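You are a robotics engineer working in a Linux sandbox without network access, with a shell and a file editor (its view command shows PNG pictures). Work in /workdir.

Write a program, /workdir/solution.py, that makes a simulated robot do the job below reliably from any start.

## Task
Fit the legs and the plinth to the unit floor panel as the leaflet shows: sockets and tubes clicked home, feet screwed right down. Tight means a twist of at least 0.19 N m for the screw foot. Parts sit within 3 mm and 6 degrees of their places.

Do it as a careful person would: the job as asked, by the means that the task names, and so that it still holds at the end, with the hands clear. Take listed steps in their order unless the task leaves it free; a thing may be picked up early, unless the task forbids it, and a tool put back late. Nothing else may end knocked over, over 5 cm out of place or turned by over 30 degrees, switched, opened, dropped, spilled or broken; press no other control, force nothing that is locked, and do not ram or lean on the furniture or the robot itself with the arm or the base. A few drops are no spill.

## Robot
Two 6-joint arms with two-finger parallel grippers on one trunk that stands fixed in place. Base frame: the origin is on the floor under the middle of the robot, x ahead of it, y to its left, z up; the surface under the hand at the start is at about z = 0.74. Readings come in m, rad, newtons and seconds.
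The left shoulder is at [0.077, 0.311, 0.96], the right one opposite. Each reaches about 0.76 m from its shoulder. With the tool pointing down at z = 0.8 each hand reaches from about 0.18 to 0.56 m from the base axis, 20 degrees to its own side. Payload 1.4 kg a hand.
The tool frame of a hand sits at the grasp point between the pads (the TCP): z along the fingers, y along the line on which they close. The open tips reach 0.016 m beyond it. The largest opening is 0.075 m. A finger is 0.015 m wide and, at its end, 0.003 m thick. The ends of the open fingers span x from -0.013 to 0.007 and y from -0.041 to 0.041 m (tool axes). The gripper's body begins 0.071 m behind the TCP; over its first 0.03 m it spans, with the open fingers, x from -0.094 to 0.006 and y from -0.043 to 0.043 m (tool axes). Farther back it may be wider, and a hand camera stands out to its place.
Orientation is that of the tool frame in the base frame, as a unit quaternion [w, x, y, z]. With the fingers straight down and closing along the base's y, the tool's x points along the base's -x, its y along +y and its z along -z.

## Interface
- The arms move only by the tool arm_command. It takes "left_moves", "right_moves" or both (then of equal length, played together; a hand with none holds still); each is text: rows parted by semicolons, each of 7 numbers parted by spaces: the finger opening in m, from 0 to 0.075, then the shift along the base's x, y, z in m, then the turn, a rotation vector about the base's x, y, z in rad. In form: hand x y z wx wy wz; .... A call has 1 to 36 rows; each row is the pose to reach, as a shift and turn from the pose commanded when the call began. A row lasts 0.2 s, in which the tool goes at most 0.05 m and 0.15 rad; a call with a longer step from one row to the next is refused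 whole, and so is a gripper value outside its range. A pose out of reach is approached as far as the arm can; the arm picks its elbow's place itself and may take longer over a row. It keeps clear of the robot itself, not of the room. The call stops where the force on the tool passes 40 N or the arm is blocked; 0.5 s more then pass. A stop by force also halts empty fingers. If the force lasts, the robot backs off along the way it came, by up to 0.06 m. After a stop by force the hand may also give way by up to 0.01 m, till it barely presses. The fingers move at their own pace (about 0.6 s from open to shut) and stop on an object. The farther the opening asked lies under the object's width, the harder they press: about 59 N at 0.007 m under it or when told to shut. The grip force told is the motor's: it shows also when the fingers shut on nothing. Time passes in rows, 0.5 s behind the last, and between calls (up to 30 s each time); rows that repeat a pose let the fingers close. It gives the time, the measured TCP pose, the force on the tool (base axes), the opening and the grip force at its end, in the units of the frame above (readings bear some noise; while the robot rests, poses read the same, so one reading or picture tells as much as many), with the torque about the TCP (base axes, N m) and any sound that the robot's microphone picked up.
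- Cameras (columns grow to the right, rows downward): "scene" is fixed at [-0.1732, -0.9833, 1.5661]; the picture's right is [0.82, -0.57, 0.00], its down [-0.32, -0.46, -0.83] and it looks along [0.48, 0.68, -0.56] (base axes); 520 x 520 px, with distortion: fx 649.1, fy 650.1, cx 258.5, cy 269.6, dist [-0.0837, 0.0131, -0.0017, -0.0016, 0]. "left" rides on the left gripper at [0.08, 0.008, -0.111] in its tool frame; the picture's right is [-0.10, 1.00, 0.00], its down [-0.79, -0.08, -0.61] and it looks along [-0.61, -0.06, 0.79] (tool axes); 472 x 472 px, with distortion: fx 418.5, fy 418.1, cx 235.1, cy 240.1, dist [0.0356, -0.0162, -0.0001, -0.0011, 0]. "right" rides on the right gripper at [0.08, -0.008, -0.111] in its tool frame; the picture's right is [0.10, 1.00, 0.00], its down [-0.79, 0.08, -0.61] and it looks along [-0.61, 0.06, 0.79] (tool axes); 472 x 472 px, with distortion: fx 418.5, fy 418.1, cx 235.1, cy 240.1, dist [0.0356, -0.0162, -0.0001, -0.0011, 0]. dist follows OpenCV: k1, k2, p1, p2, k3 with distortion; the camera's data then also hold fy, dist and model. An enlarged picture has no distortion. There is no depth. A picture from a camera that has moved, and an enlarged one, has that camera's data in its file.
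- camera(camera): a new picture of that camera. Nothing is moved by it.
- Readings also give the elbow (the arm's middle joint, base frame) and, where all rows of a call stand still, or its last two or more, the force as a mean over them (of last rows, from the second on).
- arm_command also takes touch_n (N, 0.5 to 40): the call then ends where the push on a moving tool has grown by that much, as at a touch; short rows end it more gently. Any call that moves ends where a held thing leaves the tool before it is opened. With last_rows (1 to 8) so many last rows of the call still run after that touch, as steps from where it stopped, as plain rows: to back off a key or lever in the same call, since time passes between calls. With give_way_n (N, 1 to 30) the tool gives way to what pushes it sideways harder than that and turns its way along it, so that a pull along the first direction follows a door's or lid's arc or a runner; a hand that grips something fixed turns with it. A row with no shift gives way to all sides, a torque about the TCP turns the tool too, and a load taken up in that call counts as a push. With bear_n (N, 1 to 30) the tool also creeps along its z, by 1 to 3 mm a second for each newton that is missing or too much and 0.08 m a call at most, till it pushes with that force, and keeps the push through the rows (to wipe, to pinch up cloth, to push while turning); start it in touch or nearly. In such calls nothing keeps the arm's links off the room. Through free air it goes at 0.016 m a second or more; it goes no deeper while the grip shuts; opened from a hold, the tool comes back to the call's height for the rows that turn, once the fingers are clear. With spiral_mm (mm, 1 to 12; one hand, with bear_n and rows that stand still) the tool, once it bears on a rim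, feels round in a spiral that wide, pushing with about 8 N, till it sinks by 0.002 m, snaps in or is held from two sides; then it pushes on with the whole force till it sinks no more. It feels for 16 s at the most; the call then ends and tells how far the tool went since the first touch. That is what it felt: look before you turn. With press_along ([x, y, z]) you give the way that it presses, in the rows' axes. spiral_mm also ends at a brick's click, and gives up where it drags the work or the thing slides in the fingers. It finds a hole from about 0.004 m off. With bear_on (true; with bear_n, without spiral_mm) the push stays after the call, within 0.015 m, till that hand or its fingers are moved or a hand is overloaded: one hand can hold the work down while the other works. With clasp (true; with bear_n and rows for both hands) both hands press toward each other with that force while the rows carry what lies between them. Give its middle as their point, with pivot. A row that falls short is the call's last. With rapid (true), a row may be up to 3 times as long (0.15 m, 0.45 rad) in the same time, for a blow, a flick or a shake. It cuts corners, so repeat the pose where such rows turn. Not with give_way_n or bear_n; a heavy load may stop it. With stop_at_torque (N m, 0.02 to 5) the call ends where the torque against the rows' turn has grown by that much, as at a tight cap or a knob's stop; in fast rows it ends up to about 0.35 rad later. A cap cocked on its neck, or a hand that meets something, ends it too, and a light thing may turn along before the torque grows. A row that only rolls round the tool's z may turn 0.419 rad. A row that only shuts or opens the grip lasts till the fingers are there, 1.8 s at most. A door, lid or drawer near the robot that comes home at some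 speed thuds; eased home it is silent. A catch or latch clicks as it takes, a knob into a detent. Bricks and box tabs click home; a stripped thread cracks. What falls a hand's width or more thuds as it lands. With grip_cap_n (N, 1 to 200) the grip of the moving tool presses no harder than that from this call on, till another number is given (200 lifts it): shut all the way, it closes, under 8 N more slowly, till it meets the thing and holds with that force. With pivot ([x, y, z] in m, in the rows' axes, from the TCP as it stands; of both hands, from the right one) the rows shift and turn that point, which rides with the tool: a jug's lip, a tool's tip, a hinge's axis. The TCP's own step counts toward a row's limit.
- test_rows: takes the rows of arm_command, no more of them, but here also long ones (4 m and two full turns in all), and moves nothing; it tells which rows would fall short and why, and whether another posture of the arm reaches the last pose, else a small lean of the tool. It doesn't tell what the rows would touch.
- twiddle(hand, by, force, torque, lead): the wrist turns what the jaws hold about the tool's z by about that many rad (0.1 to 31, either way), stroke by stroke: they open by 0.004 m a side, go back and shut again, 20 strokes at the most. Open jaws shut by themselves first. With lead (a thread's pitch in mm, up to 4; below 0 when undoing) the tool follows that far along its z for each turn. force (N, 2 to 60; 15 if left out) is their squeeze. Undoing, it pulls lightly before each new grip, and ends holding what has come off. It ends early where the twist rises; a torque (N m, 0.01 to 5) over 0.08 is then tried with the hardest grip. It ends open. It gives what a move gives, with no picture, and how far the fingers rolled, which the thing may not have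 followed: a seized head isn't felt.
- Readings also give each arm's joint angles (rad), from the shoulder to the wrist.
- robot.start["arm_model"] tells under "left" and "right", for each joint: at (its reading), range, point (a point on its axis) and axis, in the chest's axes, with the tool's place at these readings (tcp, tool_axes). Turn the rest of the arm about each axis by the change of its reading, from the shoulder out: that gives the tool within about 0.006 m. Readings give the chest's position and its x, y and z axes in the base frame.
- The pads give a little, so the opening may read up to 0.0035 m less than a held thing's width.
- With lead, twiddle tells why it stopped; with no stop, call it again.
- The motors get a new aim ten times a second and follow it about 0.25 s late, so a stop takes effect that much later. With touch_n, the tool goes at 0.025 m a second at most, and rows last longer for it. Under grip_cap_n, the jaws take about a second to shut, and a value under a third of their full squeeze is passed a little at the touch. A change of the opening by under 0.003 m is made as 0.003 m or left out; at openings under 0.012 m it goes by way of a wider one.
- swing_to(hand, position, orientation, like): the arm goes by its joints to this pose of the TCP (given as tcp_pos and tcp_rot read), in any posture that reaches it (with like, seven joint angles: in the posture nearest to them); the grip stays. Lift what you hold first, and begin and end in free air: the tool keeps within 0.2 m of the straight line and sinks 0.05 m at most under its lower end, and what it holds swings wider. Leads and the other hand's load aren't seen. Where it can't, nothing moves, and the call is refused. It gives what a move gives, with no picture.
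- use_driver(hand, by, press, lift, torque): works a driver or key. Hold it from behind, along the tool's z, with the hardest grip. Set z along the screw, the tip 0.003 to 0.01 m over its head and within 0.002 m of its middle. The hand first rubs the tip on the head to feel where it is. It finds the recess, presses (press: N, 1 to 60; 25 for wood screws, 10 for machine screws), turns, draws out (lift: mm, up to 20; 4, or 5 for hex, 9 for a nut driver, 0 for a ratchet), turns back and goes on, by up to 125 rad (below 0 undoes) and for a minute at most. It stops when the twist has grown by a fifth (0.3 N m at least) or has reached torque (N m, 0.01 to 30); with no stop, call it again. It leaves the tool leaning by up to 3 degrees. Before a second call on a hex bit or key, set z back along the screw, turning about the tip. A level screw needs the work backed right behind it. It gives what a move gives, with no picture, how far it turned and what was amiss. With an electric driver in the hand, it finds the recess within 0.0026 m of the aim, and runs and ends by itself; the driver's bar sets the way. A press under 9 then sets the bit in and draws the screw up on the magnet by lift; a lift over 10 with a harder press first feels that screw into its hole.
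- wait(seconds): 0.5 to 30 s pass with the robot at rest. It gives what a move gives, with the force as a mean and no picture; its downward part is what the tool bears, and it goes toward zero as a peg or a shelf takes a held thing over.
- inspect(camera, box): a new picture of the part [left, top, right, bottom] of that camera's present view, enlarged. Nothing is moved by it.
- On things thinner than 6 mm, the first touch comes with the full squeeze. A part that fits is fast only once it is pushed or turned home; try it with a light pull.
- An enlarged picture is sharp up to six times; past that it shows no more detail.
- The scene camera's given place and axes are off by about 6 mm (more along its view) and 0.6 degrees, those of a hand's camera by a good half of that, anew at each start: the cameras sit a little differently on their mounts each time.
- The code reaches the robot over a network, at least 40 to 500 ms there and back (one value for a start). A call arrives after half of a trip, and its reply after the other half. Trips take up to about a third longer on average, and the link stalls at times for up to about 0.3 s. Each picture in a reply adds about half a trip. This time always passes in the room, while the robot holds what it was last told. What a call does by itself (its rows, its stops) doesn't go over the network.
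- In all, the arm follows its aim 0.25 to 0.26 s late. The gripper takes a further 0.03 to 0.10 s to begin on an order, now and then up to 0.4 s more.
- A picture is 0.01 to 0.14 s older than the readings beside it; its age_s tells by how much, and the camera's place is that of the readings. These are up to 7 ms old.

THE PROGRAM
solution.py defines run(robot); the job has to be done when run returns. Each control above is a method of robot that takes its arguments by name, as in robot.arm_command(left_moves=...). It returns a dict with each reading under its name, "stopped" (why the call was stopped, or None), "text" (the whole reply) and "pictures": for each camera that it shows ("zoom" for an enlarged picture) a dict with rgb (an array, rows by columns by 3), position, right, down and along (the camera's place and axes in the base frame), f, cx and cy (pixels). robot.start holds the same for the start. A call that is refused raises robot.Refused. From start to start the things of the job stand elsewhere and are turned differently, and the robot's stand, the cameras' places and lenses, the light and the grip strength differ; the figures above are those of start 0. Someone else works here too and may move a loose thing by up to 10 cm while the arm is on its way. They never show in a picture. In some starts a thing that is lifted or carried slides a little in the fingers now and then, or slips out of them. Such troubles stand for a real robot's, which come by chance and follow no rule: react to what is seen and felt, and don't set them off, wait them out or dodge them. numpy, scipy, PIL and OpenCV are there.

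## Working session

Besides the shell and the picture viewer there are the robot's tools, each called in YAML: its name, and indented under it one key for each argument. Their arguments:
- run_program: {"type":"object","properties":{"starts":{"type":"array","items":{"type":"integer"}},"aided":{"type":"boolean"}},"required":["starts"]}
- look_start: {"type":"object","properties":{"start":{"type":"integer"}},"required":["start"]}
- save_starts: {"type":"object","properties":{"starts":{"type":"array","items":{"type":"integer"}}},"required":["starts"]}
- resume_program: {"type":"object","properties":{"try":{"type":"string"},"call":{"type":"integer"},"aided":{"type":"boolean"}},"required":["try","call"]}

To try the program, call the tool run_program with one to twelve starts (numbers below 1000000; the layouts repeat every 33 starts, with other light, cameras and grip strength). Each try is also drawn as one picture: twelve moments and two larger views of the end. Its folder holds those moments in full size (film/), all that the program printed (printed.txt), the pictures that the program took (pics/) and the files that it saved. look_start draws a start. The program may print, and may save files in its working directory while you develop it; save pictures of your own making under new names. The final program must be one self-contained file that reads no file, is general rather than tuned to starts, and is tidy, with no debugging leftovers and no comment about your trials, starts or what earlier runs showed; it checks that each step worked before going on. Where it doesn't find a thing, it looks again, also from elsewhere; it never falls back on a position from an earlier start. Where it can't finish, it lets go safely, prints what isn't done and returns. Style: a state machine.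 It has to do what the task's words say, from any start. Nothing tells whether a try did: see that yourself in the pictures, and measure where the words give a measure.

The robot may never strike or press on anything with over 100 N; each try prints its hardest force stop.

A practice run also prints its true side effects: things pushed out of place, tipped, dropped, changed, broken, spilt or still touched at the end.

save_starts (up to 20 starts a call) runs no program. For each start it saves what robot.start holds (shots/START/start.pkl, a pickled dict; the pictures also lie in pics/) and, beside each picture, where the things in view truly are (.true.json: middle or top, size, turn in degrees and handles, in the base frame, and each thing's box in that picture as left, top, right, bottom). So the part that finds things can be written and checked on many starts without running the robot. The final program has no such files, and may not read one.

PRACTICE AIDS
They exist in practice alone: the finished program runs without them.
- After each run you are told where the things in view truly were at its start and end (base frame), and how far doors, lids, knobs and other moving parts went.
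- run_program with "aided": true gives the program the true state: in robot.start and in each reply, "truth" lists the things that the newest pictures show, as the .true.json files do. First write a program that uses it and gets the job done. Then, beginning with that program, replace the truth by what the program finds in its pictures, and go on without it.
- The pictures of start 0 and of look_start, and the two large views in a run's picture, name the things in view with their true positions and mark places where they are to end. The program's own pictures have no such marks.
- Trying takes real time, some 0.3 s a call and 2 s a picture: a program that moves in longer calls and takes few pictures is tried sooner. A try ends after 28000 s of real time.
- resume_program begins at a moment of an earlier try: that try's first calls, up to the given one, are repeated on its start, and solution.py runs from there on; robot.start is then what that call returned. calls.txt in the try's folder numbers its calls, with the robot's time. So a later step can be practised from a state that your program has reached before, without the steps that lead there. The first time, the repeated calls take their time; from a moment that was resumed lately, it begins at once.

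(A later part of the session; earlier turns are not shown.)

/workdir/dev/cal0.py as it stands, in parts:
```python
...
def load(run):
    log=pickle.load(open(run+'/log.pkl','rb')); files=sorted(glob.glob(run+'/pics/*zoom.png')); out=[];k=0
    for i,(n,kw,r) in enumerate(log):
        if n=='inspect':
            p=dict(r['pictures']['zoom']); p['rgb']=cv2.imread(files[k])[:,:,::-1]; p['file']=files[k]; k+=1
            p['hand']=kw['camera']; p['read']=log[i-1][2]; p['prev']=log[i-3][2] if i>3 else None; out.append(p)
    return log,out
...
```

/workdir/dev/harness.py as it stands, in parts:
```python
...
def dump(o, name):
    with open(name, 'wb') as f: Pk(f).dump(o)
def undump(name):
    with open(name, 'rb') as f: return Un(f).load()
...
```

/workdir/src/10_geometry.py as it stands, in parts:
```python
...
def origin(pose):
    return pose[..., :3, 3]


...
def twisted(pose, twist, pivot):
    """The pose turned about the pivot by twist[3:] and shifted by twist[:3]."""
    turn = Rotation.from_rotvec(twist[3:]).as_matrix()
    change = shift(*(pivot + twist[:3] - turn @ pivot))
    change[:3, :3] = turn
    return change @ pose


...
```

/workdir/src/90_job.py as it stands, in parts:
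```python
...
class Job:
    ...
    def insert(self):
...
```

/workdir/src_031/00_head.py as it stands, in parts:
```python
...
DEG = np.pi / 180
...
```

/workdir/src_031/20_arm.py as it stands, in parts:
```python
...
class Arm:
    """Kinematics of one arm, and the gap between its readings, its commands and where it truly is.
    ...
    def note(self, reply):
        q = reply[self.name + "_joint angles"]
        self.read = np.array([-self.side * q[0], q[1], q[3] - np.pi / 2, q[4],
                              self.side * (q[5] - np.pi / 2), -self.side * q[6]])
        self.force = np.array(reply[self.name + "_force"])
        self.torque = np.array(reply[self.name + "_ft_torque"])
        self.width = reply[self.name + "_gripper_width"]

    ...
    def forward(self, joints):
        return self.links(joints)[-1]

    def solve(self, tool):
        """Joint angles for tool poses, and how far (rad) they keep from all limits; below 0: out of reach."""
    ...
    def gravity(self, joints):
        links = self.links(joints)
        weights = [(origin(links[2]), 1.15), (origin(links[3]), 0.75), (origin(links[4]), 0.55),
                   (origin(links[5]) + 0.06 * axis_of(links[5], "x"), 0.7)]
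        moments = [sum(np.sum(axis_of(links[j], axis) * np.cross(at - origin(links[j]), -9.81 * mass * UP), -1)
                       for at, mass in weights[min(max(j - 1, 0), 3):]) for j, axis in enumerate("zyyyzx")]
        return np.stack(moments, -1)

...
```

```bash
cd /workdir; cut -c1-200 runs/032_start29/trace.txt | head -70
```

```text
[116 187s] MOVE socket 0 left [0.49 0.26 0.77] 0 tilt 20 final 1.1000
[118 191s]   relocate socket [-0. -1.  0. 10.  6. -0.] 99 0.9700
[120 195s]   reach [-0.1 -0.7 -0.1  0.3 -0.3 -1.9]
[121 197s]   shut 0.0408 [ 0.4 -0.4 -0.1  1.7 -2.5  3. ] [-1.2  0.4  2.9]
[124 200s]   in hand [ 0.6  0.6  1.   6.4 17.2  1.2] 87 0.9800
[124 200s]   fitting tilt 21
[127 209s]   in hand [-0.1  0.1  0.1  4.1  1.8  0.6] 70 0.7900
[128 209s]   panel [-1.4  1.2 -0.   0.1 -0.3  4.7] 51 0.9800
[128 209s]   sight side seat 51 0.9800 held 14 0.7000 [-0.1 -0.2  0. ] meas [ 1.1  0.  -1.9] upd [ 1.1 -1.6 -0.8] sd [0.7 2.5 1.5]
[128 209s]   sight own  seat 49 0.9600 held 69 0.7800 [0.2 0.2 0. ] meas [-2.1  3.9  0.6] upd [-0.1  2.7 -1.6] sd [0.6 0.6 0.7]
[131 214s]   sight side seat 36 1.0000 held 14 0.4100 [-0.  -0.2  0. ] meas [-1.3 -1.3 -0.1] upd [-0.5 -0.1 -0.1] sd [0.5 0.6 0.6]
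[131 214s]   peck aim [0.5 0.1] at [0.1 3.8] sunk -1.9000 [ 0.4 -0.7  7. ]
[133 216s]   sight side seat 34 0.9700 held 12 0.3500 [-0.1 -0.1  0. ] meas [-0.9 -2.4 -1.2] upd [-0.3 -0.5 -0.6] sd [0.5 0.7 0.6]
[133 216s]   slide aim [ 0.7 -4.4] at [ 7.  -2.2] sunk -1.8000 [-6.9  4.4  3.2]
[135 219s]   sight side seat 34 0.9700 held 12 0.3600 [-0.1 -0.1 -0. ] meas [-1.4 -1.1 -1.4] upd [-0.6 -0.4 -0.4] sd [0.5 0.8 0.6]
[135 219s]   slide aim [-7.3 -1.6] at [ 8.3 -1.8] sunk -0.9000 [11.1 -4.9  1.2]
[137 222s]   sight side seat 34 0.9400 held 12 0.3500 [-0.  -0.2  0. ] meas [-0.6 -0.3 -0.8] upd [-0.2 -0.2 -0.2] sd [0.5 0.8 0.6]
[137 222s]   slide aim [-16.8   0.6] at [-1.9 -0.5] sunk 1.0000 [ 4.5 -1.6 -0.1]
[140 227s]   peck aim [ 0.3 -1.1] at [-0.8 -0.6] sunk 8.7000 [1.1 0.1 3.2]
[142 230s]   press 10 sunk 9.1000 lean 0.5000 [ 7.5 -3.4 10.4]
[143 231s]   ! arm_command None | heard: snap
[143 231s]   press 16 sunk 6.7000 lean 0.4000 [-5.9  2.8 19.8]
[144 233s]   press 0 sunk 11.0000 lean 0.2000 [ 3.6 -2.6  6.9]
[148 237s]   TRUE leg socket [-0.5 -1.5  0. ] yaw -20 tilt 0 panel [0.49, -0.05] -97.0000
[148 237s] MOVE socket 1 right [ 0.49 -0.36  0.77] 1 tilt 10 final 0.4000
[151 248s]   relocate socket [  1.   1.  -1. -11.   1.   0.] 92 0.9800
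[153 252s]   reach [-0.2 -0.4 -0.4 -2.  -2.7 -2.8]
[154 254s]   shut 0.0400 [-0.4 -0.8 -0.8 -0.9 -1.9 -4. ] [-1.9 -0.3  1.6]
[157 257s]   in hand [ 0.3 -1.3 -0.2 -4.5 -3.1  0.7] 83 0.9800
[157 257s]   fitting tilt 10
[160 266s]   in hand [ 0.   0.  -0.   3.3 -4.2  0.4] 74 0.8700
[161 266s]   panel [-0.5 -2.2 -1.  -0.1 -1.   0.8] 72 0.7400
[161 266s]   sight side seat 72 0.7400 held 10 0.3800 [ 0.1 -0.1 -0. ] meas [ 0.9 -1.8 -2.5] upd [ 1.   0.9 -1.5] sd [0.8 3.3 1.2]
[161 266s]   sight own  seat 12 0.3500 held 74 0.8700 [ 0.1 -0.1  0. ] meas [-3.3 -6.7  1.4] upd [0. 0. 0.] sd [0.8 3.3 1.2]
[164 270s]   sight side seat 52 0.8000 held 16 0.5000 [-0.1 -0.3  0. ] meas [-2.  -1.7 -2.1] upd [-1.2  0.8 -0.5] sd [0.6 2.7 1.1]
[164 270s]   peck aim [ 1.2 -0.8] at [ 3.6 -3.8] sunk 0.1000 [2.5 0.6 5.8]
[166 272s]   sight side seat 52 0.8000 held 19 0.5800 [-0.1 -0.2  0. ] meas [ 0.1 -1.9 -1.5] upd [ 0.   0.2 -0.2] sd [0.6 1.9 0.8]
[166 272s]   slide aim [-3.3  4.1] at [ 4.5 -3.3] sunk -0.1000 [10.8  1.8  3.2]
[168 275s]   sight side seat 52 0.8000 held 16 0.4700 [-0.  -0.2  0. ] meas [-0.6 -2.3 -0.9] upd [-0.3 -0.2 -0.1] sd [0.6 1.6 0.7]
[168 275s]   slide aim [-8.5  8.5] at [ 3.2 -1. ] sunk -0.6000 [10.5  0.1  2.3]
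[170 278s]   sight side seat 52 0.8000 held 18 0.5000 [-0.  -0.2 -0. ] meas [ 0.3 -2.8 -0.2] upd [ 0.2 -0.6  0.2] sd [0.6 1.4 0.7]
[170 278s]   slide aim [-13.3  10.6] at [ 3.6 -1.5] sunk -0.9000 [ 9.  -0.4  9.1]
[173 283s]   peck aim [-1.  1.] at [-1.8 -2.3] sunk 8.2000 [ 2.3 -0.9  2.8]
[175 286s]   press 10 sunk 10.6000 lean 0.4000 [-5.1 -0.8 11.2]
[176 287s]   ! arm_command None | heard: snap
[176 287s]   press 16 sunk 10.1000 lean 0.2000 [-5.  -1.1 17.4]
[177 288s]   press 0 sunk 11.9000 lean 0.3000 [7.2 0.7 5.9]
[181 292s]   TRUE leg socket [ 0.  -0.8  0. ] yaw 40 tilt 0 panel [0.49, -0.05] -97.0000
[181 292s] MOVE socket 2 left [0.49 0.18 0.77] 0 tilt 5 final 0.2000
[184 301s]   relocate socket [-0. -0. -1.  3. -1. -0.] 89 0.9400
[186 305s]   reach [ 0.9  0.   0.9 -1.6 -2.1 -8.3]
[187 306s]   shut 0.0393 [ 0.9 -0.1  0.9 -2.7 -1.8 -8.4] [ 1.5 -1.5  2.9]
[190 310s]   in hand [ 1.5  0.   0.3  7.1 10.1  1. ] 79 0.9200
[190 310s]   fitting tilt 6
[193 319s]   in hand [-0.   0.1  0.   3.6  4.   0.2] 79 0.9200
[194 319s]   panel [ 0.9  2.8  0.9  0.4 -0.2  4.8] 52 0.7800
[194 319s]   sight side seat 52 0.7800 held 11 0.3500 [ 0.  -0.2 -0. ] meas [1.5 2.8 0.7] upd [1.5 2.5 0.7] sd [1.4 3.  1.3]
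[194 319s]   sight own  seat 68 0.9300 held 79 0.9200 [0.1 0.1 0. ] meas [-0.3 -0.9 -0.7] upd [-0.6 -0.6 -0. ] sd [0.6 0.6 0.7]
[197 323s]   sight side seat 22 0.6300 held 13 0.4500 [-0.1  0.  -0. ] meas [ 1.4 -2.5 -1.9] upd [ 0.7 -0.5 -1.2] sd [0.6 0.7 0.6]
[197 323s]   peck aim [-0.7  0.5] at [-0.1  2.3] sunk -1.0000 [ 2.9 -1.4  6.6]
[198 325s]   slide aim [-0.9 -3.8] at [ 0.2 -1.5] sunk 10.3000 [-6.4  4.9  0.8]
[200 328s]   press 10 sunk 11.0000 lean 0.1000 [ 4.3 -3.8  9.3]
[201 329s]   press 16 sunk 8.7000 lean 0.1000 [-5.5  4.4 18.2]
[202 331s]   ! arm_command None | heard: snap
[202 331s]   press 21 sunk 10.3000 lean 0.2000 [ 3.6 -1.4 28.3]
[203 332s]   press 0 sunk 12.0000 lean 0.1000 [-7.8  4.8  2.3]
[207 337s]   TRUE leg socket [ 0.4 -0.3  0. ] yaw -6 tilt 0 panel [0.49, -0.05] -97.0000
[207 337s] MOVE socket 3 right [ 0.49 -0.27  0.77] 0 tilt 0 final 0.2000
[210 346s]   relocate socket [-0. -2. -1. -4. -2.  0.] 91 0.9700
[212 350s]   reach [-0.3  0.6  0.5 -0.  -1.  -2. ]
```

```bash
cd /workdir; cat dev/lib.py; cat dev/x20.py; sed -n 1,60p src/55_grips.py
```

```text
import glob
for _f in sorted(glob.glob('/workdir/src/*.py'))+['/workdir/dev/harness.py']: exec(compile(open(_f).read(),_f,'exec'))
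def overlay(view,things,scale=1.0,colour=(0,255,0),hand=False,im=None):
    if im is None: im=cv2.resize(view.rgb[:,:,::-1],None,fx=scale,fy=scale,interpolation=cv2.INTER_CUBIC).copy()
    for t in things:
        if t.kind.tone is None or (t.middle-origin(view.pose))@axis_of(view.pose,'z')<.03: continue
        X,n,_=view.outline(t.kind,t.pose)
        if len(X):
            for u in (view.project(place(t.pose,X))+.5)*scale-.5:
                if np.abs(u).max()<5000: cv2.circle(im,tuple(np.round(u*4).astype(int).tolist()),3,colour,-1,cv2.LINE_AA,2)
    if hand:
        for c in cv2.findContours(view.hidden(margin=0),cv2.RETR_LIST,cv2.CHAIN_APPROX_SIMPLE)[0]: cv2.polylines(im,[((c+.5)*scale).astype(np.int32)],True,(0,0,255),1)
    return im
def sheet(ims,cols=4,out='/tmp/a.png'):
    h,w=ims[0].shape[:2]; ims=[cv2.resize(i,(w,h),interpolation=cv2.INTER_AREA) for i in ims]; ims+=[np.zeros_like(ims[0])]*(-len(ims)%cols)
    cv2.imwrite(out,np.vstack([np.hstack(ims[i:i+cols]) for i in range(0,len(ims),cols)]))
RELAX=[None]
_aims=Arm.aims
def aims2(self,path):
    aims,lags=_aims(self,path)
    if RELAX[0] is not None:
        joints=np.vstack([self.joints,path]); still=np.abs(joints-joints[0]).max(0)<RELAX[0]
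        lags[1:,still]=0; aims[1:,still]=self.read[still]
    return aims,lags
Arm.aims=aims2
def body(robot):
    job,robot.n0=undump('/workdir/runs/031_start29/ck_0116_choose.pkl'); rig=job.rig; rng=np.random.default_rng(1); res={}
    for arm,pos,tilt in ((rig.arms[0],(.44,-.14,.93),.1),(rig.arms[1],(.54,.07,.93),.45)):
        T=shift(*pos)@pointing(np.arctan2(pos[1]-arm.base[1],pos[0]-arm.base[0]),tilt); tip=shift(z=.04)
        rig.travel(arm,arm.solve(T)[0]); TH=np.array([.09,.06,.06,.15,.18,.4])*DEG
        for k in range(12):
          for name in 'ABCDEF':
            RELAX[0]=None; arm.push=None; n=robot.n
            rig.slide(arm,moved(T,np.r_[rng.normal(0,.02,2),.05]),moved(T,.024*UP))
            G=moved(T,np.r_[rng.normal(0,.002,2),0]); at=lambda h: moved(G,h*UP)
            RELAX[0]=TH if name in 'CDF' else None
            rig.slide(arm,at(.008),step=.01)
            if name in 'CE': rig.settle(arm,at(.008))
            arm.push=np.zeros(6)
            if name in 'BD':
                for h in (.004,.001): rig.slide(arm,at(h),step=.004)
            rig.slide(arm,at(-.002),step=.004)
            e=(origin(arm.tool@tip)-origin(at(-.002)@tip))@spin('z',arm.joints[0])[:3,:3]*1e3
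            res.setdefault((arm.name,name),[]).append(np.r_[e,robot.n-n,(arm.joints-arm.solve(at(-.002))[0])/DEG])
    for k,v in res.items():
        v=np.array(v); print(k,'mean',v[:,:3].mean(0).round(1),'rms',np.sqrt((v[:,:3]**2).mean(0)).round(1),'in1.6',(norm(v[:,:2])<1.6).mean().round(2),'calls',v[:,3].mean().round(1),np.sqrt((v[:,4:]**2).mean(0)).round(2))
def run(robot): dev_run(robot, body)
# ---------------------------------------------------------------- grips, and the moves that bring a part to its seat

PAD = np.array([-0.003, 0.0, 0.008])
YAWS = spin("z", np.arange(0, 360, 10) * DEG)
LIFT = 0.02
HOVER = 0.008
FUSSY = 5.0
DRAG_OPENING = 0.056


def across(heights, tilts, width, pad=PAD, rolls=0, yaws=0, drawback=0.0):
    """Grips that close across a thing's axis at these heights: tool poses as the fingers come, tool poses once the
    thing has settled between them, the thing's widths, and what speaks against each."""
    heights, tilts, rolls = np.broadcast_arrays(heights, tilts, rolls)
    coming, settled = (shift(z=heights) @ pointing(yaws * DEG, tilts * DEG) @ spin("z", roll * DEG) @ shift(*-np.array(pad))
                       for roll in (rolls, 0))
    return coming, settled, np.full(len(tilts), width), drawback + np.abs(rolls) / 10


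def grips_on(kind):
    """The grips on a kind of part, in its frame; the poses are laid out as turns about its axis by styles."""
    gentle, steep, under = np.arange(-40, 61, 5), np.arange(70, 121, 10), np.arange(130, 231, 10)
    raised = 0.003 * np.minimum(np.abs(gentle) / 25, 1)
    if kind is SOCKET:
        families = [across(0.0225 + raised, gentle, 0.042), across(0.016, np.r_[steep, -steep, -50, -60], 0.042),
                    across(0.004, under, 0.056)]
    elif kind is TUBE:
        families = [across(*grid([0.025, 0.05, 0.075], np.arange(0, 360, 10)), 0.032)]
    elif kind is CLIP:
        families = [across(0.0115 + raised, gentle, 0.042)]
    else:
        families = [across(0.032, np.r_[gentle, steep, -steep, -50, -60], 0.055), across(0.028, under, 0.055)]
        for height, pad, rolls, drawback in ((0.0335, (-0.005, 0, 0.014), (0, -14, 14), 1), (0.035, (-0.009, 0, 0.019), (0, -14, 14), 3),
                                             (0.033, (-0.004, 0, 0.011), (-28, 28, -40, 40), 1)):
            tilts, rolls, yaws = grid((50, 54, 57, 60), rolls, (0, 5))
            families.append(across(height, tilts, 0.055, pad, rolls, yaws, drawback))
    coming, settled, widths, drawbacks = (np.concatenate(column) for column in zip(*families))
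    return YAWS[:, None] @ coming, YAWS[:, None] @ settled, widths, drawbacks


GRIPS = {kind: grips_on(kind) for kind in SEATS}


def opening_for(width):
    return np.clip(width + 0.022, 0.05, OPEN)


def way_out(tools, rise):
    """The tool poses above, along the faces of the pads, and farther out, to look from."""
    up = UP - axis_of(tools, "y") * tools[..., 2, 1:2]
    back = up - axis_of(tools, "z")
    risen = moved(tools, rise * up)
    return risen, moved(risen, 0.04 * back / np.maximum(norm(back), 0.1)[..., None])


def effort(arm, tools, rise, things, openings, fussy=1.0, spare=1.0):
    """How awkward it is to work at the tool poses and to come and go; infinite where there is too little to spare."""
    costs = np.full(tools.shape[:-2], np.inf)
    able = (arm.solve(tools)[1] > 0.03 * spare) & (tools[..., 2, 2] < 0)
    tools, openings = tools[able], np.broadcast_to(openings, able.shape)[able]
```

```bash
cd /workdir; cat > dev/j1.py <<'E'
import sys; sys.path.insert(0,'dev'); exec(open('dev/lib.py').read())
import re
run=sys.argv[1]; ck=sys.argv[2]; a,b=int(sys.argv[3]),int(sys.argv[4]); name=sys.argv[5]
job,n0=undump('runs/'+ck); arm=[x for x in job.rig.arms if x.name==name][0]
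L=pickle.load(open(f'runs/{run}/log.pkl','rb'))
cmd=arm.forward(arm.aim)
for i,(nm,kw,d) in enumerate(L):
    n=n0+i+1
    if n>b: break
    if nm=='arm_command' and name+'_moves' in kw:
        r=np.array(kw[name+'_moves'].split(';')[-1].split(),float)[1:]
        cmd=twisted(cmd,r,origin(cmd)); rows=len(kw[name+'_moves'].split(';'))
    else: rows=0
    if name+'_joint angles' in d:
        old=arm.read.copy(); arm.note(d); q=arm.solve(cmd)[0]
        if n>=a: print(n,nm[:7],rows,'%.0f'%d['clock'],'went',((arm.read-old)/DEG).round(2),'cmd-read',((q-arm.read)/DEG).round(2),d['stopped'] or '', (r[:3]*1e3).round(1) if rows else '')
E
python3 dev/j1.py 032_start29 031_start29/ck_0116_choose.pkl 117 144 left
```

```text
117 arm_com 9 191 went [ 24.41 -22.57  53.23 -22.92  -8.48  60.33] cmd-read [-0.57 -1.44  1.53 -1.54  0.09  0.92]  [-84.2 250.3 -68.5]
119 arm_com 6 193 went [-1.6   5.1   1.49 -6.3   1.38  0.34] cmd-read [-1.23  1.7   1.43 -1.88  1.69  0.61]  [ -0.8  -7.6 -59.1]
120 arm_com 6 195 went [ 0.11  2.69  1.49 -4.18  0.23 -0.34] cmd-read [-0.84  1.76  1.31 -1.76  1.68 -0.84]  [ -0.    2.9 -22.6]
121 arm_com 1 197 went [ 0.    0.    0.   -0.11  0.17 -0.23] cmd-read [-0.84  1.76  1.31 -1.65  1.51 -0.61]  [0. 0. 0.]
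122 arm_com 3 198 went [ 0.11 -3.09 -1.78  4.01 -0.06  0.  ] cmd-read [-0.95 -1.06 -0.72  0.77  1.61 -0.58]  [14.3 -1.4 54. ]
123 arm_com 6 200 went [-0.23 -4.93 -1.95  7.39  0.06 -0.4 ] cmd-read [-1.41 -1.19 -0.66  0.54  1.74 -0.53]  [-9.2 -3.8 39.7]
125 arm_com 8 203 went [-21.66  34.61 -53.86  17.99  -2.69   6.13] cmd-read [-0.58  1.85 -0.82  0.36  0.24  0.64]  [  64.3 -209.1  -54.3]
126 arm_com 0 209 went [0. 0. 0. 0. 0. 0.] cmd-read [-0.58  1.85 -0.82  0.36  0.24  0.64]  
129 arm_com 5 212 went [ 1.38  1.09  2.41 -3.09 -0.06 -0.63] cmd-read [-0.16  1.71  1.55 -1.99  0.18 -0.59]  [  4.9  14.6 -29.1]
130 arm_com 6 214 went [-0.29  0.    1.38 -1.6   0.    0.23] cmd-read [-1.    2.45  2.65 -3.89  0.12  0.85]  [ -4.4  -8.4 -16.9]
132 arm_com 6 216 went [-0.34  0.74 -1.09 -0.97  0.29 -0.63] cmd-read [-1.26  3.09 -0.43 -2.16  1.19 -0.5 ]  [10.3 -9.1  7.4]
134 arm_com 7 219 went [ 0.   -3.32  6.82 -5.61  0.    0.  ] cmd-read [-1.46 -0.55  1.44  0.17  1.17 -0.3 ]  [-8.3  2.3 22.8]
136 arm_com 9 222 went [-0.57 -3.21  6.76 -3.67  0.69 -0.4 ] cmd-read [-1.2  -0.18  0.73  1.12  1.19 -0.57]  [-11.1   4.4  -2.8]
138 arm_com 5 224 went [  0.92   4.41 -11.46  10.37  -0.97   0.92] cmd-read [-0.4   1.99 -0.93  0.38  0.31  0.62]  [11.9  7.8 -0.6]
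139 arm_com 3 225 went [-0.34  1.03 -1.6   0.69  0.06 -0.11] cmd-read [-0.97  2.05 -1.21  0.48  0.95 -0.42]  [-1.2 -7.9 -1.2]
140 arm_com 6 227 went [-0.17  0.97  1.78 -2.58  0.   -0.52] cmd-read [-1.06  2.08  1.05 -1.73  1.67 -0.15]  [ -3.    0.9 -26.2]
141 arm_com 3 228 went [ 0.   -0.4   0.57 -0.52  0.    0.34] cmd-read [-1.06 -1.29  1.97 -2.65  1.86  0.98]  [ 9.9 -3.3 28.1]
142 arm_com 4 230 went [ 0.   -0.69  2.12 -1.49  0.11  0.4 ] cmd-read [-1.07  3.7   2.22  2.22  1.85  0.73]  [-36.4  19.5 -51. ]
143 arm_com 4 231 went [-0.17  1.2  -1.89  1.83  0.29 -0.23] cmd-read [-0.92  9.05  2.57  5.14  1.59 -0.77]  [-35.1  17.  -46.4]
144 arm_com 5 233 went [ 0.17 -0.23  0.   -0.63 -0.29 -0.11] cmd-read [-0.51  2.35  1.87 -2.04  0.12 -0.65]  [ 58.1 -30.3  60.7]
```

```bash
cd /workdir; cat > dev/j2.py <<'E'
import sys; sys.path.insert(0,'dev'); exec(open('dev/lib.py').read())
run=sys.argv[1]; name=sys.argv[2]; a,b=int(sys.argv[3]),int(sys.argv[4])
st=pickle.load(open(f"shots/{run.split('start')[1]}/start.pkl",'rb'))
arm=Arm(name,st)
L=pickle.load(open(f'runs/{run}/log.pkl','rb'))
cmd=arm.forward(arm.read)
for i,(nm,kw,d) in enumerate(L):
    n=i+1
    if n>b: break
    if nm=='arm_command' and name+'_moves' in kw:
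        r=np.array(kw[name+'_moves'].split(';')[-1].split(),float)[1:]
        cmd=twisted(cmd,r,origin(cmd)); rows=len(kw[name+'_moves'].split(';'))
    else: continue
    old=arm.read.copy(); arm.note(d); q=arm.solve(cmd)[0]
    if n>=a: print(n,rows,'went',((arm.read-old)/DEG).round(1),'cmd-read',((q-arm.read)/DEG).round(2),d['stopped'] or '', 'OOR' if 'out of reach' in d['text'] else '', (np.array(d[name+'_tcp_pos'])-origin(arm.forward(arm.read))).round(4)*1e3)
    if d['stopped']: cmd=arm.forward(arm.read)
E
python3 dev/j2.py 031_start29 left 1 200 | cut -c1-150
```

```text
1 10 went [ 67.7 -23.9  13.    0.7   1.5  40.8] cmd-read [ 0.52 -0.84  1.1   0.73 -0.6   1.2 ]   [ 0.   0.2 -0.3]
15 6 went [-5.7 28.4 -8.1  5.1 -2.5  1. ] cmd-read [-0.51  0.84 -1.4   0.94 -0.98  0.63]   [ 0.2 -0.1  0.2]
17 7 went [-30.4  -1.3  -0.5   0.2   0.9  -0.7] cmd-read [-0.21 -1.23 -1.13  0.82  0.78 -0.68]   [-0.  -0.1 -0.2]
19 7 went [-29.8   0.7   1.1  -0.3   0.4   0.9] cmd-read [-0.28  0.95  0.61 -0.67  0.67 -0.59]   [-0.   0.4 -0.1]
21 8 went [ -0.2  21.4 -37.3  -3.   -0.6  -1.2] cmd-read [-0.17  1.27 -1.33 -0.46  0.01 -0.38]   [-0.3 -0.5 -0. ]
23 8 went [30.9  0.8 -0.7  1.   0.9  0.9] cmd-read [ 0.06 -0.49  0.75  0.9   0.18  0.74]   [-0.4 -0.2 -0.1]
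25 8 went [29.6 -1.3  1.7 -1.1 -1.1 -1. ] cmd-read [-0.1  -1.98  1.03 -0.83 -0.62 -0.41]   [-0.  -0.4 -0.7]
27 13 went [-57.8 -14.1  23.1 -20.3  -1.5  -8.9] cmd-read [-0.02 -1.41  0.44 -0.65 -0.26 -0.59]   [ 0.2 -0.3  0.4]
29 9 went [ -9.6  24.4 -30.6   8.9  15.   29.5] cmd-read [-0.39  0.9  -0.6   0.42  0.84  0.67]   [ 0.4 -0.3  0.2]
31 12 went [ 32.3 -18.5  24.4  -1.9 -36.   58.2] cmd-read [-0.03 -1.1   1.04 -1.03 -0.9   0.41]   [-0.5 -0.2 -0.5]
33 8 went [ 11.3 -13.5  28.3 -28.8  -6.2  32.1] cmd-read [ 0.5  -1.49  1.   -1.27 -1.18  0.85]   [-0.4 -0.2  0.5]
35 7 went [-20.7 -38.7  39.  -18.4  25.3 -37.8] cmd-read [-0.78 -0.58  0.82 -0.9   0.95 -0.94]   [-0.2  0.2 -0.3]
37 6 went [-11.3  21.4 -30.4  22.6  15.4 -24.2] cmd-read [-0.46  0.73 -1.33  1.42  0.75 -0.96]   [-0.3  0.2 -0.5]
39 15 went [ 21.2  -8.4  18.   -4.9 -37.2 -53.9] cmd-read [ 0.3  -1.01  0.95 -0.98 -0.84 -1.  ]   [-0.2 -0.3 -0.1]
41 7 went [-31.2  -9.5   3.3  -4.2  26.5 -58.7] cmd-read [-0.59 -0.72  0.81 -0.74  0.95 -0.87]   [ 0.1  0.1 -0. ]
43 11 went [-25.5  29.2 -25.1  12.2  26.7  23.9] cmd-read [-0.53  0.94 -1.32  0.97  1.16  0.73]   [-0.2 -0.   0. ]
45 13 went [  4.9  31.8 -51.6  28.8  -0.3 -68.1] cmd-read [ 0.47  1.43 -1.53  1.   -1.   -0.78]   [-0.2 -0.4 -0.1]
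47 11 went [ 27.1   9.  -10.9  10.  -27.7  24.5] cmd-read [-0.1   1.1  -1.67 -0.69 -0.77  0.57]   [-0.2  0.1  0.2]
49 28 went [ 14.9   1.5 -14.4   1.6  -5.4 190.4] cmd-read [ 0.44 -2.09 -0.63  0.07 -0.51  0.79]   [ 0.1  0.2 -0.2]
51 24 went [  51.8  -63.8   70.9   -6.9    4.9 -104. ] cmd-read [ 0.63 -0.88  1.04 -1.35  0.56 -1.49]   [ 0.5  0.3 -0.1]
99 8 went [ 11.6   7.    5.   -7.  -13.1  40.6] cmd-read [ 0.52  0.55  0.84 -0.76 -1.02  0.77]   [-0.2 -0.3 -0.1]
101 10 went [  4.3   5.4  -6.   -4.6 -10.9  49.4] cmd-read [ 0.55  0.92 -1.34 -0.8  -1.16  1.  ]   [-0.1  0.1 -0.2]
103 9 went [-20.5  44.9 -46.6 -14.   12.4 -35.5] cmd-read [-0.14  1.14 -1.28 -1.06  0.75 -0.63]   [ 0.   0.6 -0.5]
105 17 went [-44.1  -4.8   0.8  15.8  22.8 -32.4] cmd-read [ 0.06  1.32  0.89  0.74  0.94 -0.67]   [ 0.1 -0.1  0.2]
107 19 went [ 51.   -0.4   6.2  -9.3 -41.8 -37.5] cmd-read [-0.01 -1.08  1.44 -1.57 -1.16 -0.7 ]   [ 0.4 -0.5  0.1]
109 9 went [-18.2 -22.8  38.1 -22.6  46.4 -23.1] cmd-read [-0.42 -1.33  0.78 -1.04  0.87 -0.68]   [-0.1  0.1  0. ]
111 9 went [-14.3 -44.6  32.   16.7   2.8  -3.9] cmd-read [-0.36 -0.04  0.8   0.87  0.77 -0.44]   [ 0.3 -0.3  0.1]
113 14 went [ 24.2  48.6 -55.6  23.2 -10.2 -54.5] cmd-read [ 0.31  0.69 -1.03  0.76 -0.51 -0.63]   [-0.1 -0.1  0.5]
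115 18 went [-50.   30.7 -33.9 -17.6   1.1  28.4] cmd-read [ 0.14  0.37  0.07 -1.76  0.5   0.59]   [ 0.2  0.  -0.4]
117 9 went [ 24.4 -22.7  53.4 -23.   -8.4  60.3] cmd-read [ 0.27 -1.65  0.56 -0.71 -0.96  0.97]   [-0.  -0.5  0.3]
119 8 went [ -1.5   7.6   2.7 -10.    1.1   0.3] cmd-read [-0.43  1.08  0.84 -1.    0.73  0.72]   [ 0.3  0.  -0.1]
120 3 went [ 0.   0.   0.2 -0.6  0.5 -0.6] cmd-read [-0.31  1.38  0.65 -0.66  0.5  -0.55]   [-0.2  0.2 -0.2]
121 1 went [-0.1  0.1  0.   0.   0.1 -0.2] cmd-read [-0.2   1.26  0.65 -0.66  0.45 -0.38]   [0.2 0.5 0.4]
122 3 went [ 0.1 -3.  -1.9  4.2 -0.1  0. ] cmd-read [-0.31 -1.48 -1.33  1.5   0.51 -0.38]   [ 0.1 -0.2 -0.2]
123 6 went [-0.4 -4.7 -2.   7.8  0.3 -0.4] cmd-read [-0.35 -1.72 -1.27  0.91  0.49 -0.42]   [0.4 0.2 0.1]
125 8 went [-21.1  34.1 -56.2  19.8  -3.1   5.9] cmd-read [ 0.09  1.05 -0.77  0.77 -0.71  0.83]   [-0.2 -0.9  0.4]
127 4 went [ 1.4 -0.9  6.4 -4.8 -0.1  0.2] cmd-read [ 0.25 -2.33  1.53 -1.8  -0.67  0.51]   [ 0.2 -0.5  0.3]
128 4 went [-0.8 -0.1  2.8 -3.6  0.1 -0.3] cmd-read [-0.36  0.42  0.7  -0.9   0.02 -0.61]   [0.4 0.3 0.1]
129 7 went [ 0.   0.1  1.8 -2.1  0.1  0. ] cmd-read [-0.4   1.99  0.45 -1.22  0.12  0.07]   [0.3 0.  0.7]
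130 4 went [ 0.   0.5 -3.1  2.9 -0.3  0.4] cmd-read [-0.24  1.21 -1.05  0.96 -0.59  0.59]   [ 0.1  0.6 -0.6]
131 3 went [ 0.   0.   0.   0.2  0.3 -0.6] cmd-read [-0.53  1.44 -1.6   1.32  0.77 -0.5 ]   [-0.   0.2 -0.6]
132 6 went [-0.1  0.4  1.1 -1.1  0.1  0.5] cmd-read [-0.6   2.02  1.41 -2.26  0.71  0.59]   [ 0.4  0.3 -0.3]
133 4 went [ 0.1 -0.8  0.2  1.  -0.1 -0.1] cmd-read [-0.35 -2.5   0.94  0.83 -0.03 -0.74]   [-0.1 -0.2 -0. ]
134 3 went [-0.1  0.7 -3.1  1.2  0.  -0.2] cmd-read [-0.5   1.33 -0.9   0.79 -0.52 -0.82]   [0.4 0.2 0.1]
135 8 went [-0.2  1.1  2.8 -3.3 -0.2 -0.5] cmd-read [-0.42  1.31  0.66 -0.68 -0.57 -0.39]   [-0.1  0.1  0.2]
136 3 went [-0.1 -0.1  0.7 -0.8  0.5  0.2] cmd-read [-0.4   1.53  1.06 -1.    0.55  0.97]   [-0.5  0.1 -0.8]
137 4 went [ 0.   0.4 -0.2  0.3 -0.3  0.6] cmd-read [-0.22  5.47  1.69  3.14 -0.69  0.48]   [ 0.1 -0.3 -0. ]
138 4 went [ 0.2  0.   0.9 -0.1  0.1 -0.1] cmd-read [ 0.22  7.9   4.59  6.35 -0.69 -1.03]   [ 0.1 -0.1  0.5]
139 5 went [ 0.1  0.1 -1.2 -0.2 -0.2 -0.2] cmd-read [ 0.3   1.26 -0.67  1.24 -0.62 -1.1 ]   [-0.2  0.3  0.2]
140 1 went [ 0.   0.   0.   0.6  0.  -0.5] cmd-read [ 0.3   1.26 -0.67  0.61 -0.62 -0.59]   [0.5 0.2 0.5]
141 8 went [ 0.1 -4.8 -4.5  9.3  0.   0.1] cmd-read [ 0.21 -2.38 -0.38  0.52 -0.71 -0.44]   [-0.2  0.2 -0.3]
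143 16 went [ 51.5 -71.3  58.   24.3   1.4   0.1] cmd-read [ 0.63 -0.66  1.32  0.75  0.18  0.73]   [-0.6  0.1 -0.2]
168 14 went [-41.8  61.2 -39.5 -15.4  -2.    3.9] cmd-read [-0.08  0.98 -1.23 -0.94 -0.5   0.7 ]   [ 0.  -0.4  0.3]
170 7 went [ -0.1   3.4   6.  -10.7   1.4  -0.1] cmd-read [-0.05  0.92  1.37 -1.2   0.58 -0.58]   [-0.  -0.2 -0. ]
171 3 went [ 0.1  0.   0.4 -0.3 -0.3 -0.3] cmd-read [ 0.15  1.02  1.2  -0.96 -0.93 -0.57]   [-0.2  0.1  0. ]
172 1 went [ 0.1  0.   0.   0.  -0.1  0. ] cmd-read [ 0.09  1.02  1.2  -0.96 -0.82 -0.57]   [-0.3 -0.1  0. ]
173 3 went [-0.1 -1.8 -2.6  4.2 -0.1  0. ] cmd-read [ 0.15 -2.22 -0.64  0.95 -0.72 -0.57]   [ 0.5  0.  -0.1]
174 6 went [ 0.3 -3.  -4.3  7.4  0.2  0. ] cmd-read [ 0.51 -2.16 -0.84  0.72  0.29 -0.44]   [ 0.1 -0.1  0.2]
176 7 went [-16.4   0.1   8.6  -9.3  -0.7   0.8] cmd-read [ 0.11  0.99  0.91 -1.01 -0.58  0.75]   [-0.2 -0.5  0.3]
178 3 went [ 1.1  0.5 -0.6 -0.3  0.4  0.4] cmd-read [ 0.44  1.18 -1.13 -0.83  0.65  0.6 ]   [ 0.   0.5 -0.1]
179 4 went [-0.4  0.8  1.1 -1.5 -0.1 -0.4] cmd-read [-0.23  1.18  0.98 -1.03 -0.32 -0.61]   [-0.   0.4 -0.5]
180 7 went [ 0.   0.8  0.6 -1.4 -0.1  0.4] cmd-read [-0.45  1.86  1.84 -2.61 -0.69  0.62]   [ 0.3  0.  -0.1]
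181 5 went [ 0.1 -0.5 -1.3  2.1 -0.1  0.4] cmd-read [-0.16 -2.47 -0.36  0.21 -0.68  0.48]   [ 0.4 -0.2  0.5]
182 3 went [-0.3 -0.5  0.2 -0.5  0.1 -0.6] cmd-read [-0.38 -2.29  1.37 -1.19 -0.09 -0.86]   [-0.1  0.2  0. ]
183 7 went [-0.1  0.5  2.1 -2.2  0.  -0.6] cmd-read [-0.49  1.72  1.17 -1.78 -0.01 -0.42]   [0.7 0.3 0.5]
184 4 went [ 0.1 -0.6 -1.2  1.8  0.   0.5] cmd-read [-0.54 -2.27 -0.72  0.74  0.05  0.82]   [-0.4 -0.  -0. ]
185 3 went [-0.1  0.3 -1.   0.5  0.1  0.2] cmd-read [-0.46  1.24 -1.11  0.91  0.17  0.63]   [ 0.4 -0.1  0.4]
186 7 went [-0.1  1.3  1.8 -3.  -0.2 -0.5] cmd-read [-0.5   1.53  0.52 -0.62 -0.42 -0.49]   [-0.4 -0.4  0. ]
187 4 went [ 0.   0.5  0.  -0.4  0.1  0.3] cmd-read [-0.53  1.34  0.99 -1.26  0.35  0.75]   [-0.  -0.5  0.1]
188 3 went [-0.1  0.2  0.1 -0.1  0.2  0. ] cmd-read [-0.41  4.44  2.92 -2.26  0.56  0.77]   [0.1 0.1 0.1]
189 3 went [ 0.   0.   0.7 -0.4 -0.2  0.1] cmd-read [-0.07  6.41  3.61 -2.6  -0.37  0.66]   [ 0.3 -0.1  0.1]
190 4 went [ 0.3 -0.1 -0.6  0.1 -0.1 -0.2] cmd-read [ 0.33  1.24 -1.09  1.09 -0.42 -0.34]   [0.5 0.1 0.4]
191 1 went [0. 0. 0. 0. 0. 0.] cmd-read [ 0.33  1.24 -1.09  1.09 -0.42 -0.34]   [0.5 0.1 0.5]
192 8 went [ 0.2 -5.2 -5.5 10.5  0.   0.1] cmd-read [ 0.19 -1.76 -1.28  0.97 -0.46 -0.03]   [ 0.4 -0.7  0.5]
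194 14 went [ 56.8 -57.7  35.1  18.7   1.6  -5. ] cmd-read [ 0.59 -0.75  1.21  0.74  0.16 -0.58]   [-0.3 -0.3 -0.2]
```

```bash
cd /workdir; cat > dev/j3.py <<'E'
import sys; sys.path.insert(0,'dev'); exec(open('dev/lib.py').read())
D=[]
for s in (1,4,6,7,11,12,15,19,29,31):
  st=pickle.load(open(f"shots/{s}/start.pkl",'rb')); L=pickle.load(open(f'runs/031_start{s}/log.pkl','rb'))
  for name in ('left','right'):
    arm=Arm(name,st); cmd=arm.forward(arm.read); stops=0
    for i,(nm,kw,d) in enumerate(L):
        if nm!='arm_command' or name+'_moves' not in kw: continue
        R=np.array([r.split() for r in kw[name+'_moves'].split(';')],float)[:,1:]
        T=np.array([cmd]+[twisted(cmd,r,origin(cmd)) for r in R]); Q=arm.solve(T)[0]; cmd=T[-1]
        old=arm.read.copy(); arm.note(d)
        dq=np.diff(Q,axis=0); mv=np.flatnonzero(np.abs(dq).max(1)>1e-6)
        if len(mv):
            # travel in last direction
            last=dq[mv[-1]]; run=np.zeros(6)
            for j in range(6):
                for k in mv[::-1]:
                    if dq[k,j]*last[j]<0: break
                    run[j]+=dq[k,j]
            D.append(dict(s=s,arm=name,n=i+1,e=(Q[-1]-arm.read)/DEG,went=(arm.read-old)/DEG,last=last/DEG,run=run/DEG,g=arm.gravity(arm.read),hold=len(dq)-1-mv[-1],stops=stops,stop=bool(d['stopped']),oor='out of reach' in d['text'],z=d[name+'_tcp_pos'][2],F=np.array(d[name+'_force']),q=arm.read.copy(),w=d[name+'_gripper_width']))
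        if d['stopped'] or 'out of reach' in d['text']: cmd=arm.forward(arm.read); stops+=1
pickle.dump(D,open('/tmp/D.pkl','wb'))
E
python3 dev/j3.py; cat > /tmp/k.py <<'E'
import pickle,numpy as np
np.set_printoptions(precision=2,suppress=True,linewidth=170)
D=pickle.load(open('/tmp/D.pkl','rb')); print(len(D))
A=lambda k:np.array([d[k] for d in D])
e,went,last,run,g,hold,stops,stop,z,F=[A(k) for k in 'e went last run g hold stops stop z F'.split()]
grp=np.array([f"{d['s']}{d['arm'][0]}" for d in D])
free=(stops==0)&~stop&(hold>=2)&(np.abs(e).max(1)<3)
print(free.sum())
for j in range(6):
    for lo,hi in ((0,.3),(.3,.7),(.7,1.5),(1.5,3),(3,99)):
        m=free&(np.abs(run[:,j])>2.5*[.4,1.3,1,.9,.7,.8][j])&(np.abs(last[:,j])>=lo)&(np.abs(last[:,j])<hi)
        s=np.sign(last[m,j]); v=e[m,j]
        if m.sum()>10: print('J',j+1,lo,hi,m.sum(),'pos %.2f sd %.2f neg %.2f sd %.2f'%(v[s>0].mean(),v[s>0].std(),v[s<0].mean(),v[s<0].std()))
E
python3 /tmp/k.py
```

```text
6270
4017
J 1 0 0.3 296 pos 0.26 sd 0.32 neg -0.42 sd 0.23
J 1 0.3 0.7 238 pos 0.33 sd 0.22 neg -0.39 sd 0.17
J 1 0.7 1.5 343 pos 0.31 sd 0.21 neg -0.40 sd 0.20
J 1 1.5 3 281 pos 0.30 sd 0.25 neg -0.27 sd 0.30
J 1 3 99 595 pos 0.07 sd 0.30 neg -0.16 sd 0.36
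J 2 0 0.3 302 pos 1.38 sd 0.36 neg -1.77 sd 0.70
J 2 0.3 0.7 297 pos 1.35 sd 0.57 neg -1.85 sd 0.48
J 2 0.7 1.5 596 pos 1.20 sd 0.49 neg -1.61 sd 0.61
J 2 1.5 3 513 pos 1.28 sd 0.60 neg -0.98 sd 1.14
J 2 3 99 772 pos 1.14 sd 0.53 neg -1.48 sd 0.91
J 3 0 0.3 160 pos 0.71 sd 0.50 neg -0.93 sd 0.64
J 3 0.3 0.7 424 pos 1.04 sd 0.68 neg -0.95 sd 0.65
J 3 0.7 1.5 716 pos 0.92 sd 0.71 neg -1.00 sd 0.69
J 3 1.5 3 671 pos 0.78 sd 0.61 neg -1.08 sd 0.79
J 3 3 99 939 pos 0.79 sd 0.64 neg -0.98 sd 0.93
J 4 0 0.3 99 pos 0.75 sd 0.43 neg -0.47 sd 0.54
J 4 0.3 0.7 497 pos 0.72 sd 0.43 neg -1.09 sd 0.89
J 4 0.7 1.5 724 pos 0.84 sd 0.52 neg -0.96 sd 0.82
J 4 1.5 3 1010 pos 0.93 sd 0.57 neg -0.74 sd 0.66
J 4 3 99 673 pos 1.13 sd 0.70 neg -0.88 sd 0.58
J 5 0 0.3 315 pos 0.66 sd 0.32 neg -0.74 sd 0.45
J 5 0.3 0.7 169 pos 0.69 sd 0.49 neg -0.85 sd 0.48
J 5 0.7 1.5 254 pos 0.89 sd 0.38 neg -1.02 sd 0.63
J 5 1.5 3 423 pos 0.76 sd 0.50 neg -0.89 sd 0.47
J 5 3 99 275 pos 1.03 sd 0.35 neg -0.93 sd 0.36
J 6 0 0.3 171 pos 0.67 sd 0.27 neg -0.67 sd 0.30
J 6 0.3 0.7 107 pos 0.73 sd 0.19 neg -0.67 sd 0.26
J 6 0.7 1.5 117 pos 0.97 sd 0.72 neg -0.72 sd 0.34
J 6 1.5 3 220 pos 1.01 sd 0.53 neg -0.69 sd 0.34
J 6 3 99 760 pos 0.93 sd 0.39 neg -0.81 sd 0.30
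```

```bash
cd /workdir; cat > /tmp/k.py <<'E'
import pickle,numpy as np
np.set_printoptions(precision=2,suppress=True,linewidth=170)
D=pickle.load(open('/tmp/D.pkl','rb'))
A=lambda k:np.array([d[k] for d in D])
e,went,last,run,g,hold,stops,stop,z,F,n=[A(k) for k in 'e went last run g hold stops stop z F n'.split()]
grp=np.array([f"{d['s']}{d['arm'][0]}" for d in D])
B=np.array([.4,1.3,1,.9,.75,.75])
for G in list(dict.fromkeys(grp))[:20:2]:
  for lo,hi in ((0,120),(120,250),(250,400),(400,600),(600,800),(800,1200)):
    m0=(grp==G)&(n>=lo)&(n<hi)&~stop&(hold>=2)
    if m0.sum()<15: continue
    c=[];b=[];sd=[]
    for j in range(6):
        m=m0&(np.abs(run[:,j])>2.5*B[j])&((np.abs(last[:,j])<2)|(j>0)); s=np.sign(last[m,j]); v=e[m,j]
        p,q=np.median(v[s>0]),np.median(v[s<0]); c.append((p+q)/2); b.append((p-q)/2); sd.append(1.48*np.median(np.abs(v-c[-1]-s*b[-1])))
    print(G,lo,stops[m0].max(),'c',np.array(c),'b',np.array(b),'sd',np.array(sd))
E
python3 /tmp/k.py 2>/dev/null
```

```text
1l 0 0 c [-0.03 -0.12 -0.29  0.12  0.11 -0.05] b [0.45 1.22 1.24 0.89 0.8  0.85] sd [0.13 0.41 0.28 0.27 0.23 0.22]
1l 120 0 c [-0.06 -0.35 -0.03 -0.19  0.25  0.1 ] b [0.41 1.87 1.29 1.06 0.48 0.8 ] sd [0.08 0.55 0.68 0.46 0.08 0.15]
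1l 250 0 c [-0.03  0.01 -0.5   0.49  0.12  0.08] b [0.33 1.67 0.81 0.83 0.8  0.77] sd [0.04 0.23 0.2  0.11 0.1  0.13]
1l 400 0 c [ 0.09 -0.05 -0.19  0.06  0.16 -0.03] b [0.41 1.26 1.02 0.87 0.97 0.79] sd [0.18 0.41 0.21 0.46 0.07 0.16]
1l 600 0 c [ 0.06  0.22 -0.36 -0.06  0.05 -0.01] b [0.4  1.03 0.83 0.73 0.75 0.84] sd [0.11 0.69 0.25 0.37 0.21 0.18]
4l 0 0 c [ 0.01 -0.24 -0.24  0.1   0.08  0.02] b [0.17 1.32 0.97 0.93 0.67 0.62] sd [0.17 0.47 0.63 0.41 0.14 0.29]
4l 120 0 c [-0.06 -0.12  0.31 -0.2   0.1  -0.18] b [0.38 2.02 1.29 0.93 0.56 0.7 ] sd [0.09 0.22 0.64 0.63 0.03 0.01]
4l 250 0 c [ 0.12 -0.17 -0.27 -0.11 -0.01  0.33] b [0.35 1.5  0.93 1.14 0.47 0.44] sd [0.27 0.67 0.52 0.67 0.15 0.44]
4l 400 0 c [ 0.08 -0.45 -0.12 -0.11  0.1  -0.04] b [0.46 1.55 1.17 1.12 0.78 0.72] sd [0.1  0.58 0.75 0.62 0.2  0.09]
4l 600 1 c [-0.11 -0.42 -0.05 -0.08 -0.63  0.59] b [0.47 1.56 1.29 1.08 1.36 0.66] sd [0.32 1.27 1.18 0.99 0.35 0.51]
4l 800 1 c [-0.94 -1.75 -0.33  1.49 -0.93  0.15] b [0.32 1.02 1.28 1.01 0.94 0.87] sd [0.37 1.92 3.4  3.37 1.27 0.56]
6l 0 0 c [ 0.06  0.04  0.13 -0.18  0.09 -0.03] b [0.16 1.06 0.91 0.95 0.91 0.8 ] sd [0.17 0.37 0.37 0.3  0.22 0.21]
6l 120 0 c [ 0.06 -0.3  -0.03 -0.19 -0.08  0.16] b [0.29 1.65 1.06 0.91 0.77 0.54] sd [0.1  0.57 0.39 0.28 0.13 0.08]
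6l 250 0 c [-0.05 -0.19 -0.05 -0.15  0.22 -0.05] b [0.27 1.34 1.06 1.04 0.87 0.78] sd [0.14 0.44 0.3  0.38 0.29 0.23]
6l 400 0 c [-0.57  0.3   0.18 -0.14 -0.42  0.17] b [-0.14  1.36  0.79  0.82  1.43  1.06] sd [0.07 0.76 0.56 0.46 0.31 0.18]
6l 600 0 c [ 0.28 -0.22 -1.1   0.53 -0.55  0.8 ] b [0.34 1.47 1.53 0.58 1.1  0.83] sd [0.24 0.81 1.08 1.44 0.37 0.17]
7l 0 0 c [ 0.03  0.07 -0.33  0.07 -0.05  0.05] b [0.62 0.94 0.96 0.87 0.9  0.91] sd [0.17 0.39 0.36 0.29 0.19 0.13]
7l 120 0 c [  nan -0.21 -0.26 -0.04  0.08  0.05] b [ nan 1.27 0.99 0.68 1.14 0.84] sd [ nan 0.21 0.22 0.14 0.37 0.14]
11l 0 0 c [ 0.06  0.05 -0.43  0.07 -0.05  0.1 ] b [0.34 1.48 1.2  0.73 0.96 0.85] sd [0.13 0.49 0.3  0.13 0.35 0.14]
11l 120 0 c [-0.02 -0.48 -0.36 -0.06   nan  0.08] b [0.42 1.67 0.89 0.87  nan 0.79] sd [0.   0.34 0.24 0.2   nan 0.13]
11l 400 1 c [-0.22 -0.   -0.35  0.37  0.26  0.95] b [0.5  0.97 1.03 0.48 0.67 0.67] sd [0.05 0.93 1.35 1.71 1.12 0.48]
11l 800 1 c [-0.21 -2.09 -0.09 -0.3   0.36  0.71] b [ 0.39  1.79  0.7  -0.23  0.61  0.72] sd [0.34 1.5  1.31 1.78 0.63 0.53]
12l 0 0 c [ 0.02  0.02 -0.51  0.28 -0.05 -0.  ] b [0.59 1.1  1.24 0.86 0.79 0.99] sd [0.22 0.45 0.35 0.35 0.35 0.16]
15l 0 0 c [ 0.1  -0.19 -0.08 -0.09  0.08 -0.1 ] b [0.3  1.26 0.93 0.9  0.85 0.82] sd [0.1  0.29 0.39 0.25 0.19 0.15]
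15l 120 0 c [ 0.05 -0.29  0.18 -0.49   nan -0.15] b [0.39 1.83 0.8  1.13  nan 0.87] sd [0.03 0.23 0.23 0.44  nan 0.  ]
15l 400 1 c [-0.2   1.1  -4.78  3.91 -0.1  -1.94] b [ 0.11  1.65 -2.16  0.11  0.71  0.34] sd [0.5  2.92 5.58 4.33 0.88 1.37]
15l 600 2 c [-0.24  1.94 -4.87  3.2  -0.84 -1.64] b [0.03 2.54 1.15 1.18 0.25 0.58] sd [0.23 2.1  3.56 1.96 0.27 0.23]
15l 800 3 c [ 0.1  -0.   -0.13 -0.1   0.1   0.01] b [0.4  1.22 1.05 0.86 0.81 0.75] sd [0.1  0.38 0.26 0.3  0.17 0.14]
19l 0 0 c [-0.15 -0.04 -0.39  0.08  0.07  0.01] b [0.29 1.36 1.13 0.91 0.97 0.87] sd [0.07 0.47 0.46 0.3  0.21 0.19]
19l 120 0 c [ 0.08 -0.34 -0.34 -0.05  0.04  0.07] b [0.36 1.86 0.86 0.94 0.96 0.84] sd [0.15 0.44 0.65 0.48 0.03 0.24]
19l 250 0 c [ 0.05 -0.39 -0.16 -0.    0.11  0.06] b [0.37 1.66 0.91 1.11 0.91 0.84] sd [0.03 0.54 0.59 0.46 0.01 0.11]
19l 400 0 c [ 0.03 -0.36 -0.13 -0.18  0.03  0.02] b [0.34 1.58 0.99 1.07 0.79 0.8 ] sd [0.09 0.46 0.65 0.53 0.1  0.09]
19l 600 0 c [-0.03  0.06 -0.08  0.21 -0.02  0.06] b [0.34 1.45 1.09 0.91 1.   0.84] sd [0.16 0.67 0.7  0.57 0.35 0.18]
19l 800 0 c [-0.01  0.61 -0.91  0.27   nan -0.03] b [0.23 2.18 1.16 0.95  nan 0.64] sd [0.   0.41 1.26 0.98  nan 0.  ]
29l 0 0 c [ 0.03 -0.12 -0.25 -0.   -0.06  0.05] b [0.42 1.05 1.08 0.9  0.91 0.73] sd [0.14 0.33 0.14 0.2  0.14 0.13]
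29l 120 0 c [ 0.07 -0.53 -0.07 -0.16 -0.77 -0.01] b [0.36 1.81 0.98 1.06 0.04 0.76] sd [0.09 0.39 0.39 0.42 0.31 0.11]
29l 250 0 c [-0.02 -0.16 -0.31  0.2   0.28 -0.16] b [0.42 1.32 0.97 1.   0.49 0.59] sd [0.17 0.42 0.54 0.43 0.6  0.4 ]
29l 400 0 c [-0.08 -0.4   0.1   0.97 -0.12  0.18] b [0.6  0.9  0.84 0.78 0.06 0.51] sd [0.59 0.58 0.66 0.66 0.89 0.39]
29l 600 0 c [-0.27  0.65 -1.38  1.9  -0.23  0.  ] b [0.38 1.64 1.27 1.22 0.45 0.75] sd [0.26 0.31 0.9  0.64 0.72 0.22]
29l 800 0 c [-0.34 -0.26 -0.05  1.83 -1.22  0.24] b [0.18 1.29 1.28 0.92 0.56 0.92] sd [0.42 1.22 1.53 1.59 1.49 0.54]
31l 0 0 c [ 0.01  0.11 -0.4   0.07 -0.1  -0.03] b [0.42 1.14 0.94 1.06 0.77 0.69] sd [0.08 0.55 0.72 0.39 0.21 0.21]
31l 250 0 c [-0.1  -0.2  -0.2  -0.28  0.17 -0.02] b [0.37 1.56 1.02 1.19 0.9  0.76] sd [0.17 0.4  0.6  0.57 0.   0.04]
31l 400 0 c [ 0.   -0.08 -0.11 -0.27 -0.06  0.07] b [0.38 1.3  0.7  1.01 0.82 0.6 ] sd [0.1  0.49 0.26 0.33 0.05 0.09]
31l 800 0 c [-0.3  -1.46  1.09  0.59 -0.05 -1.  ] b [0.65 1.51 1.2  0.82 0.2  1.37] sd [0.38 1.49 1.22 1.23 0.95 0.45]
```

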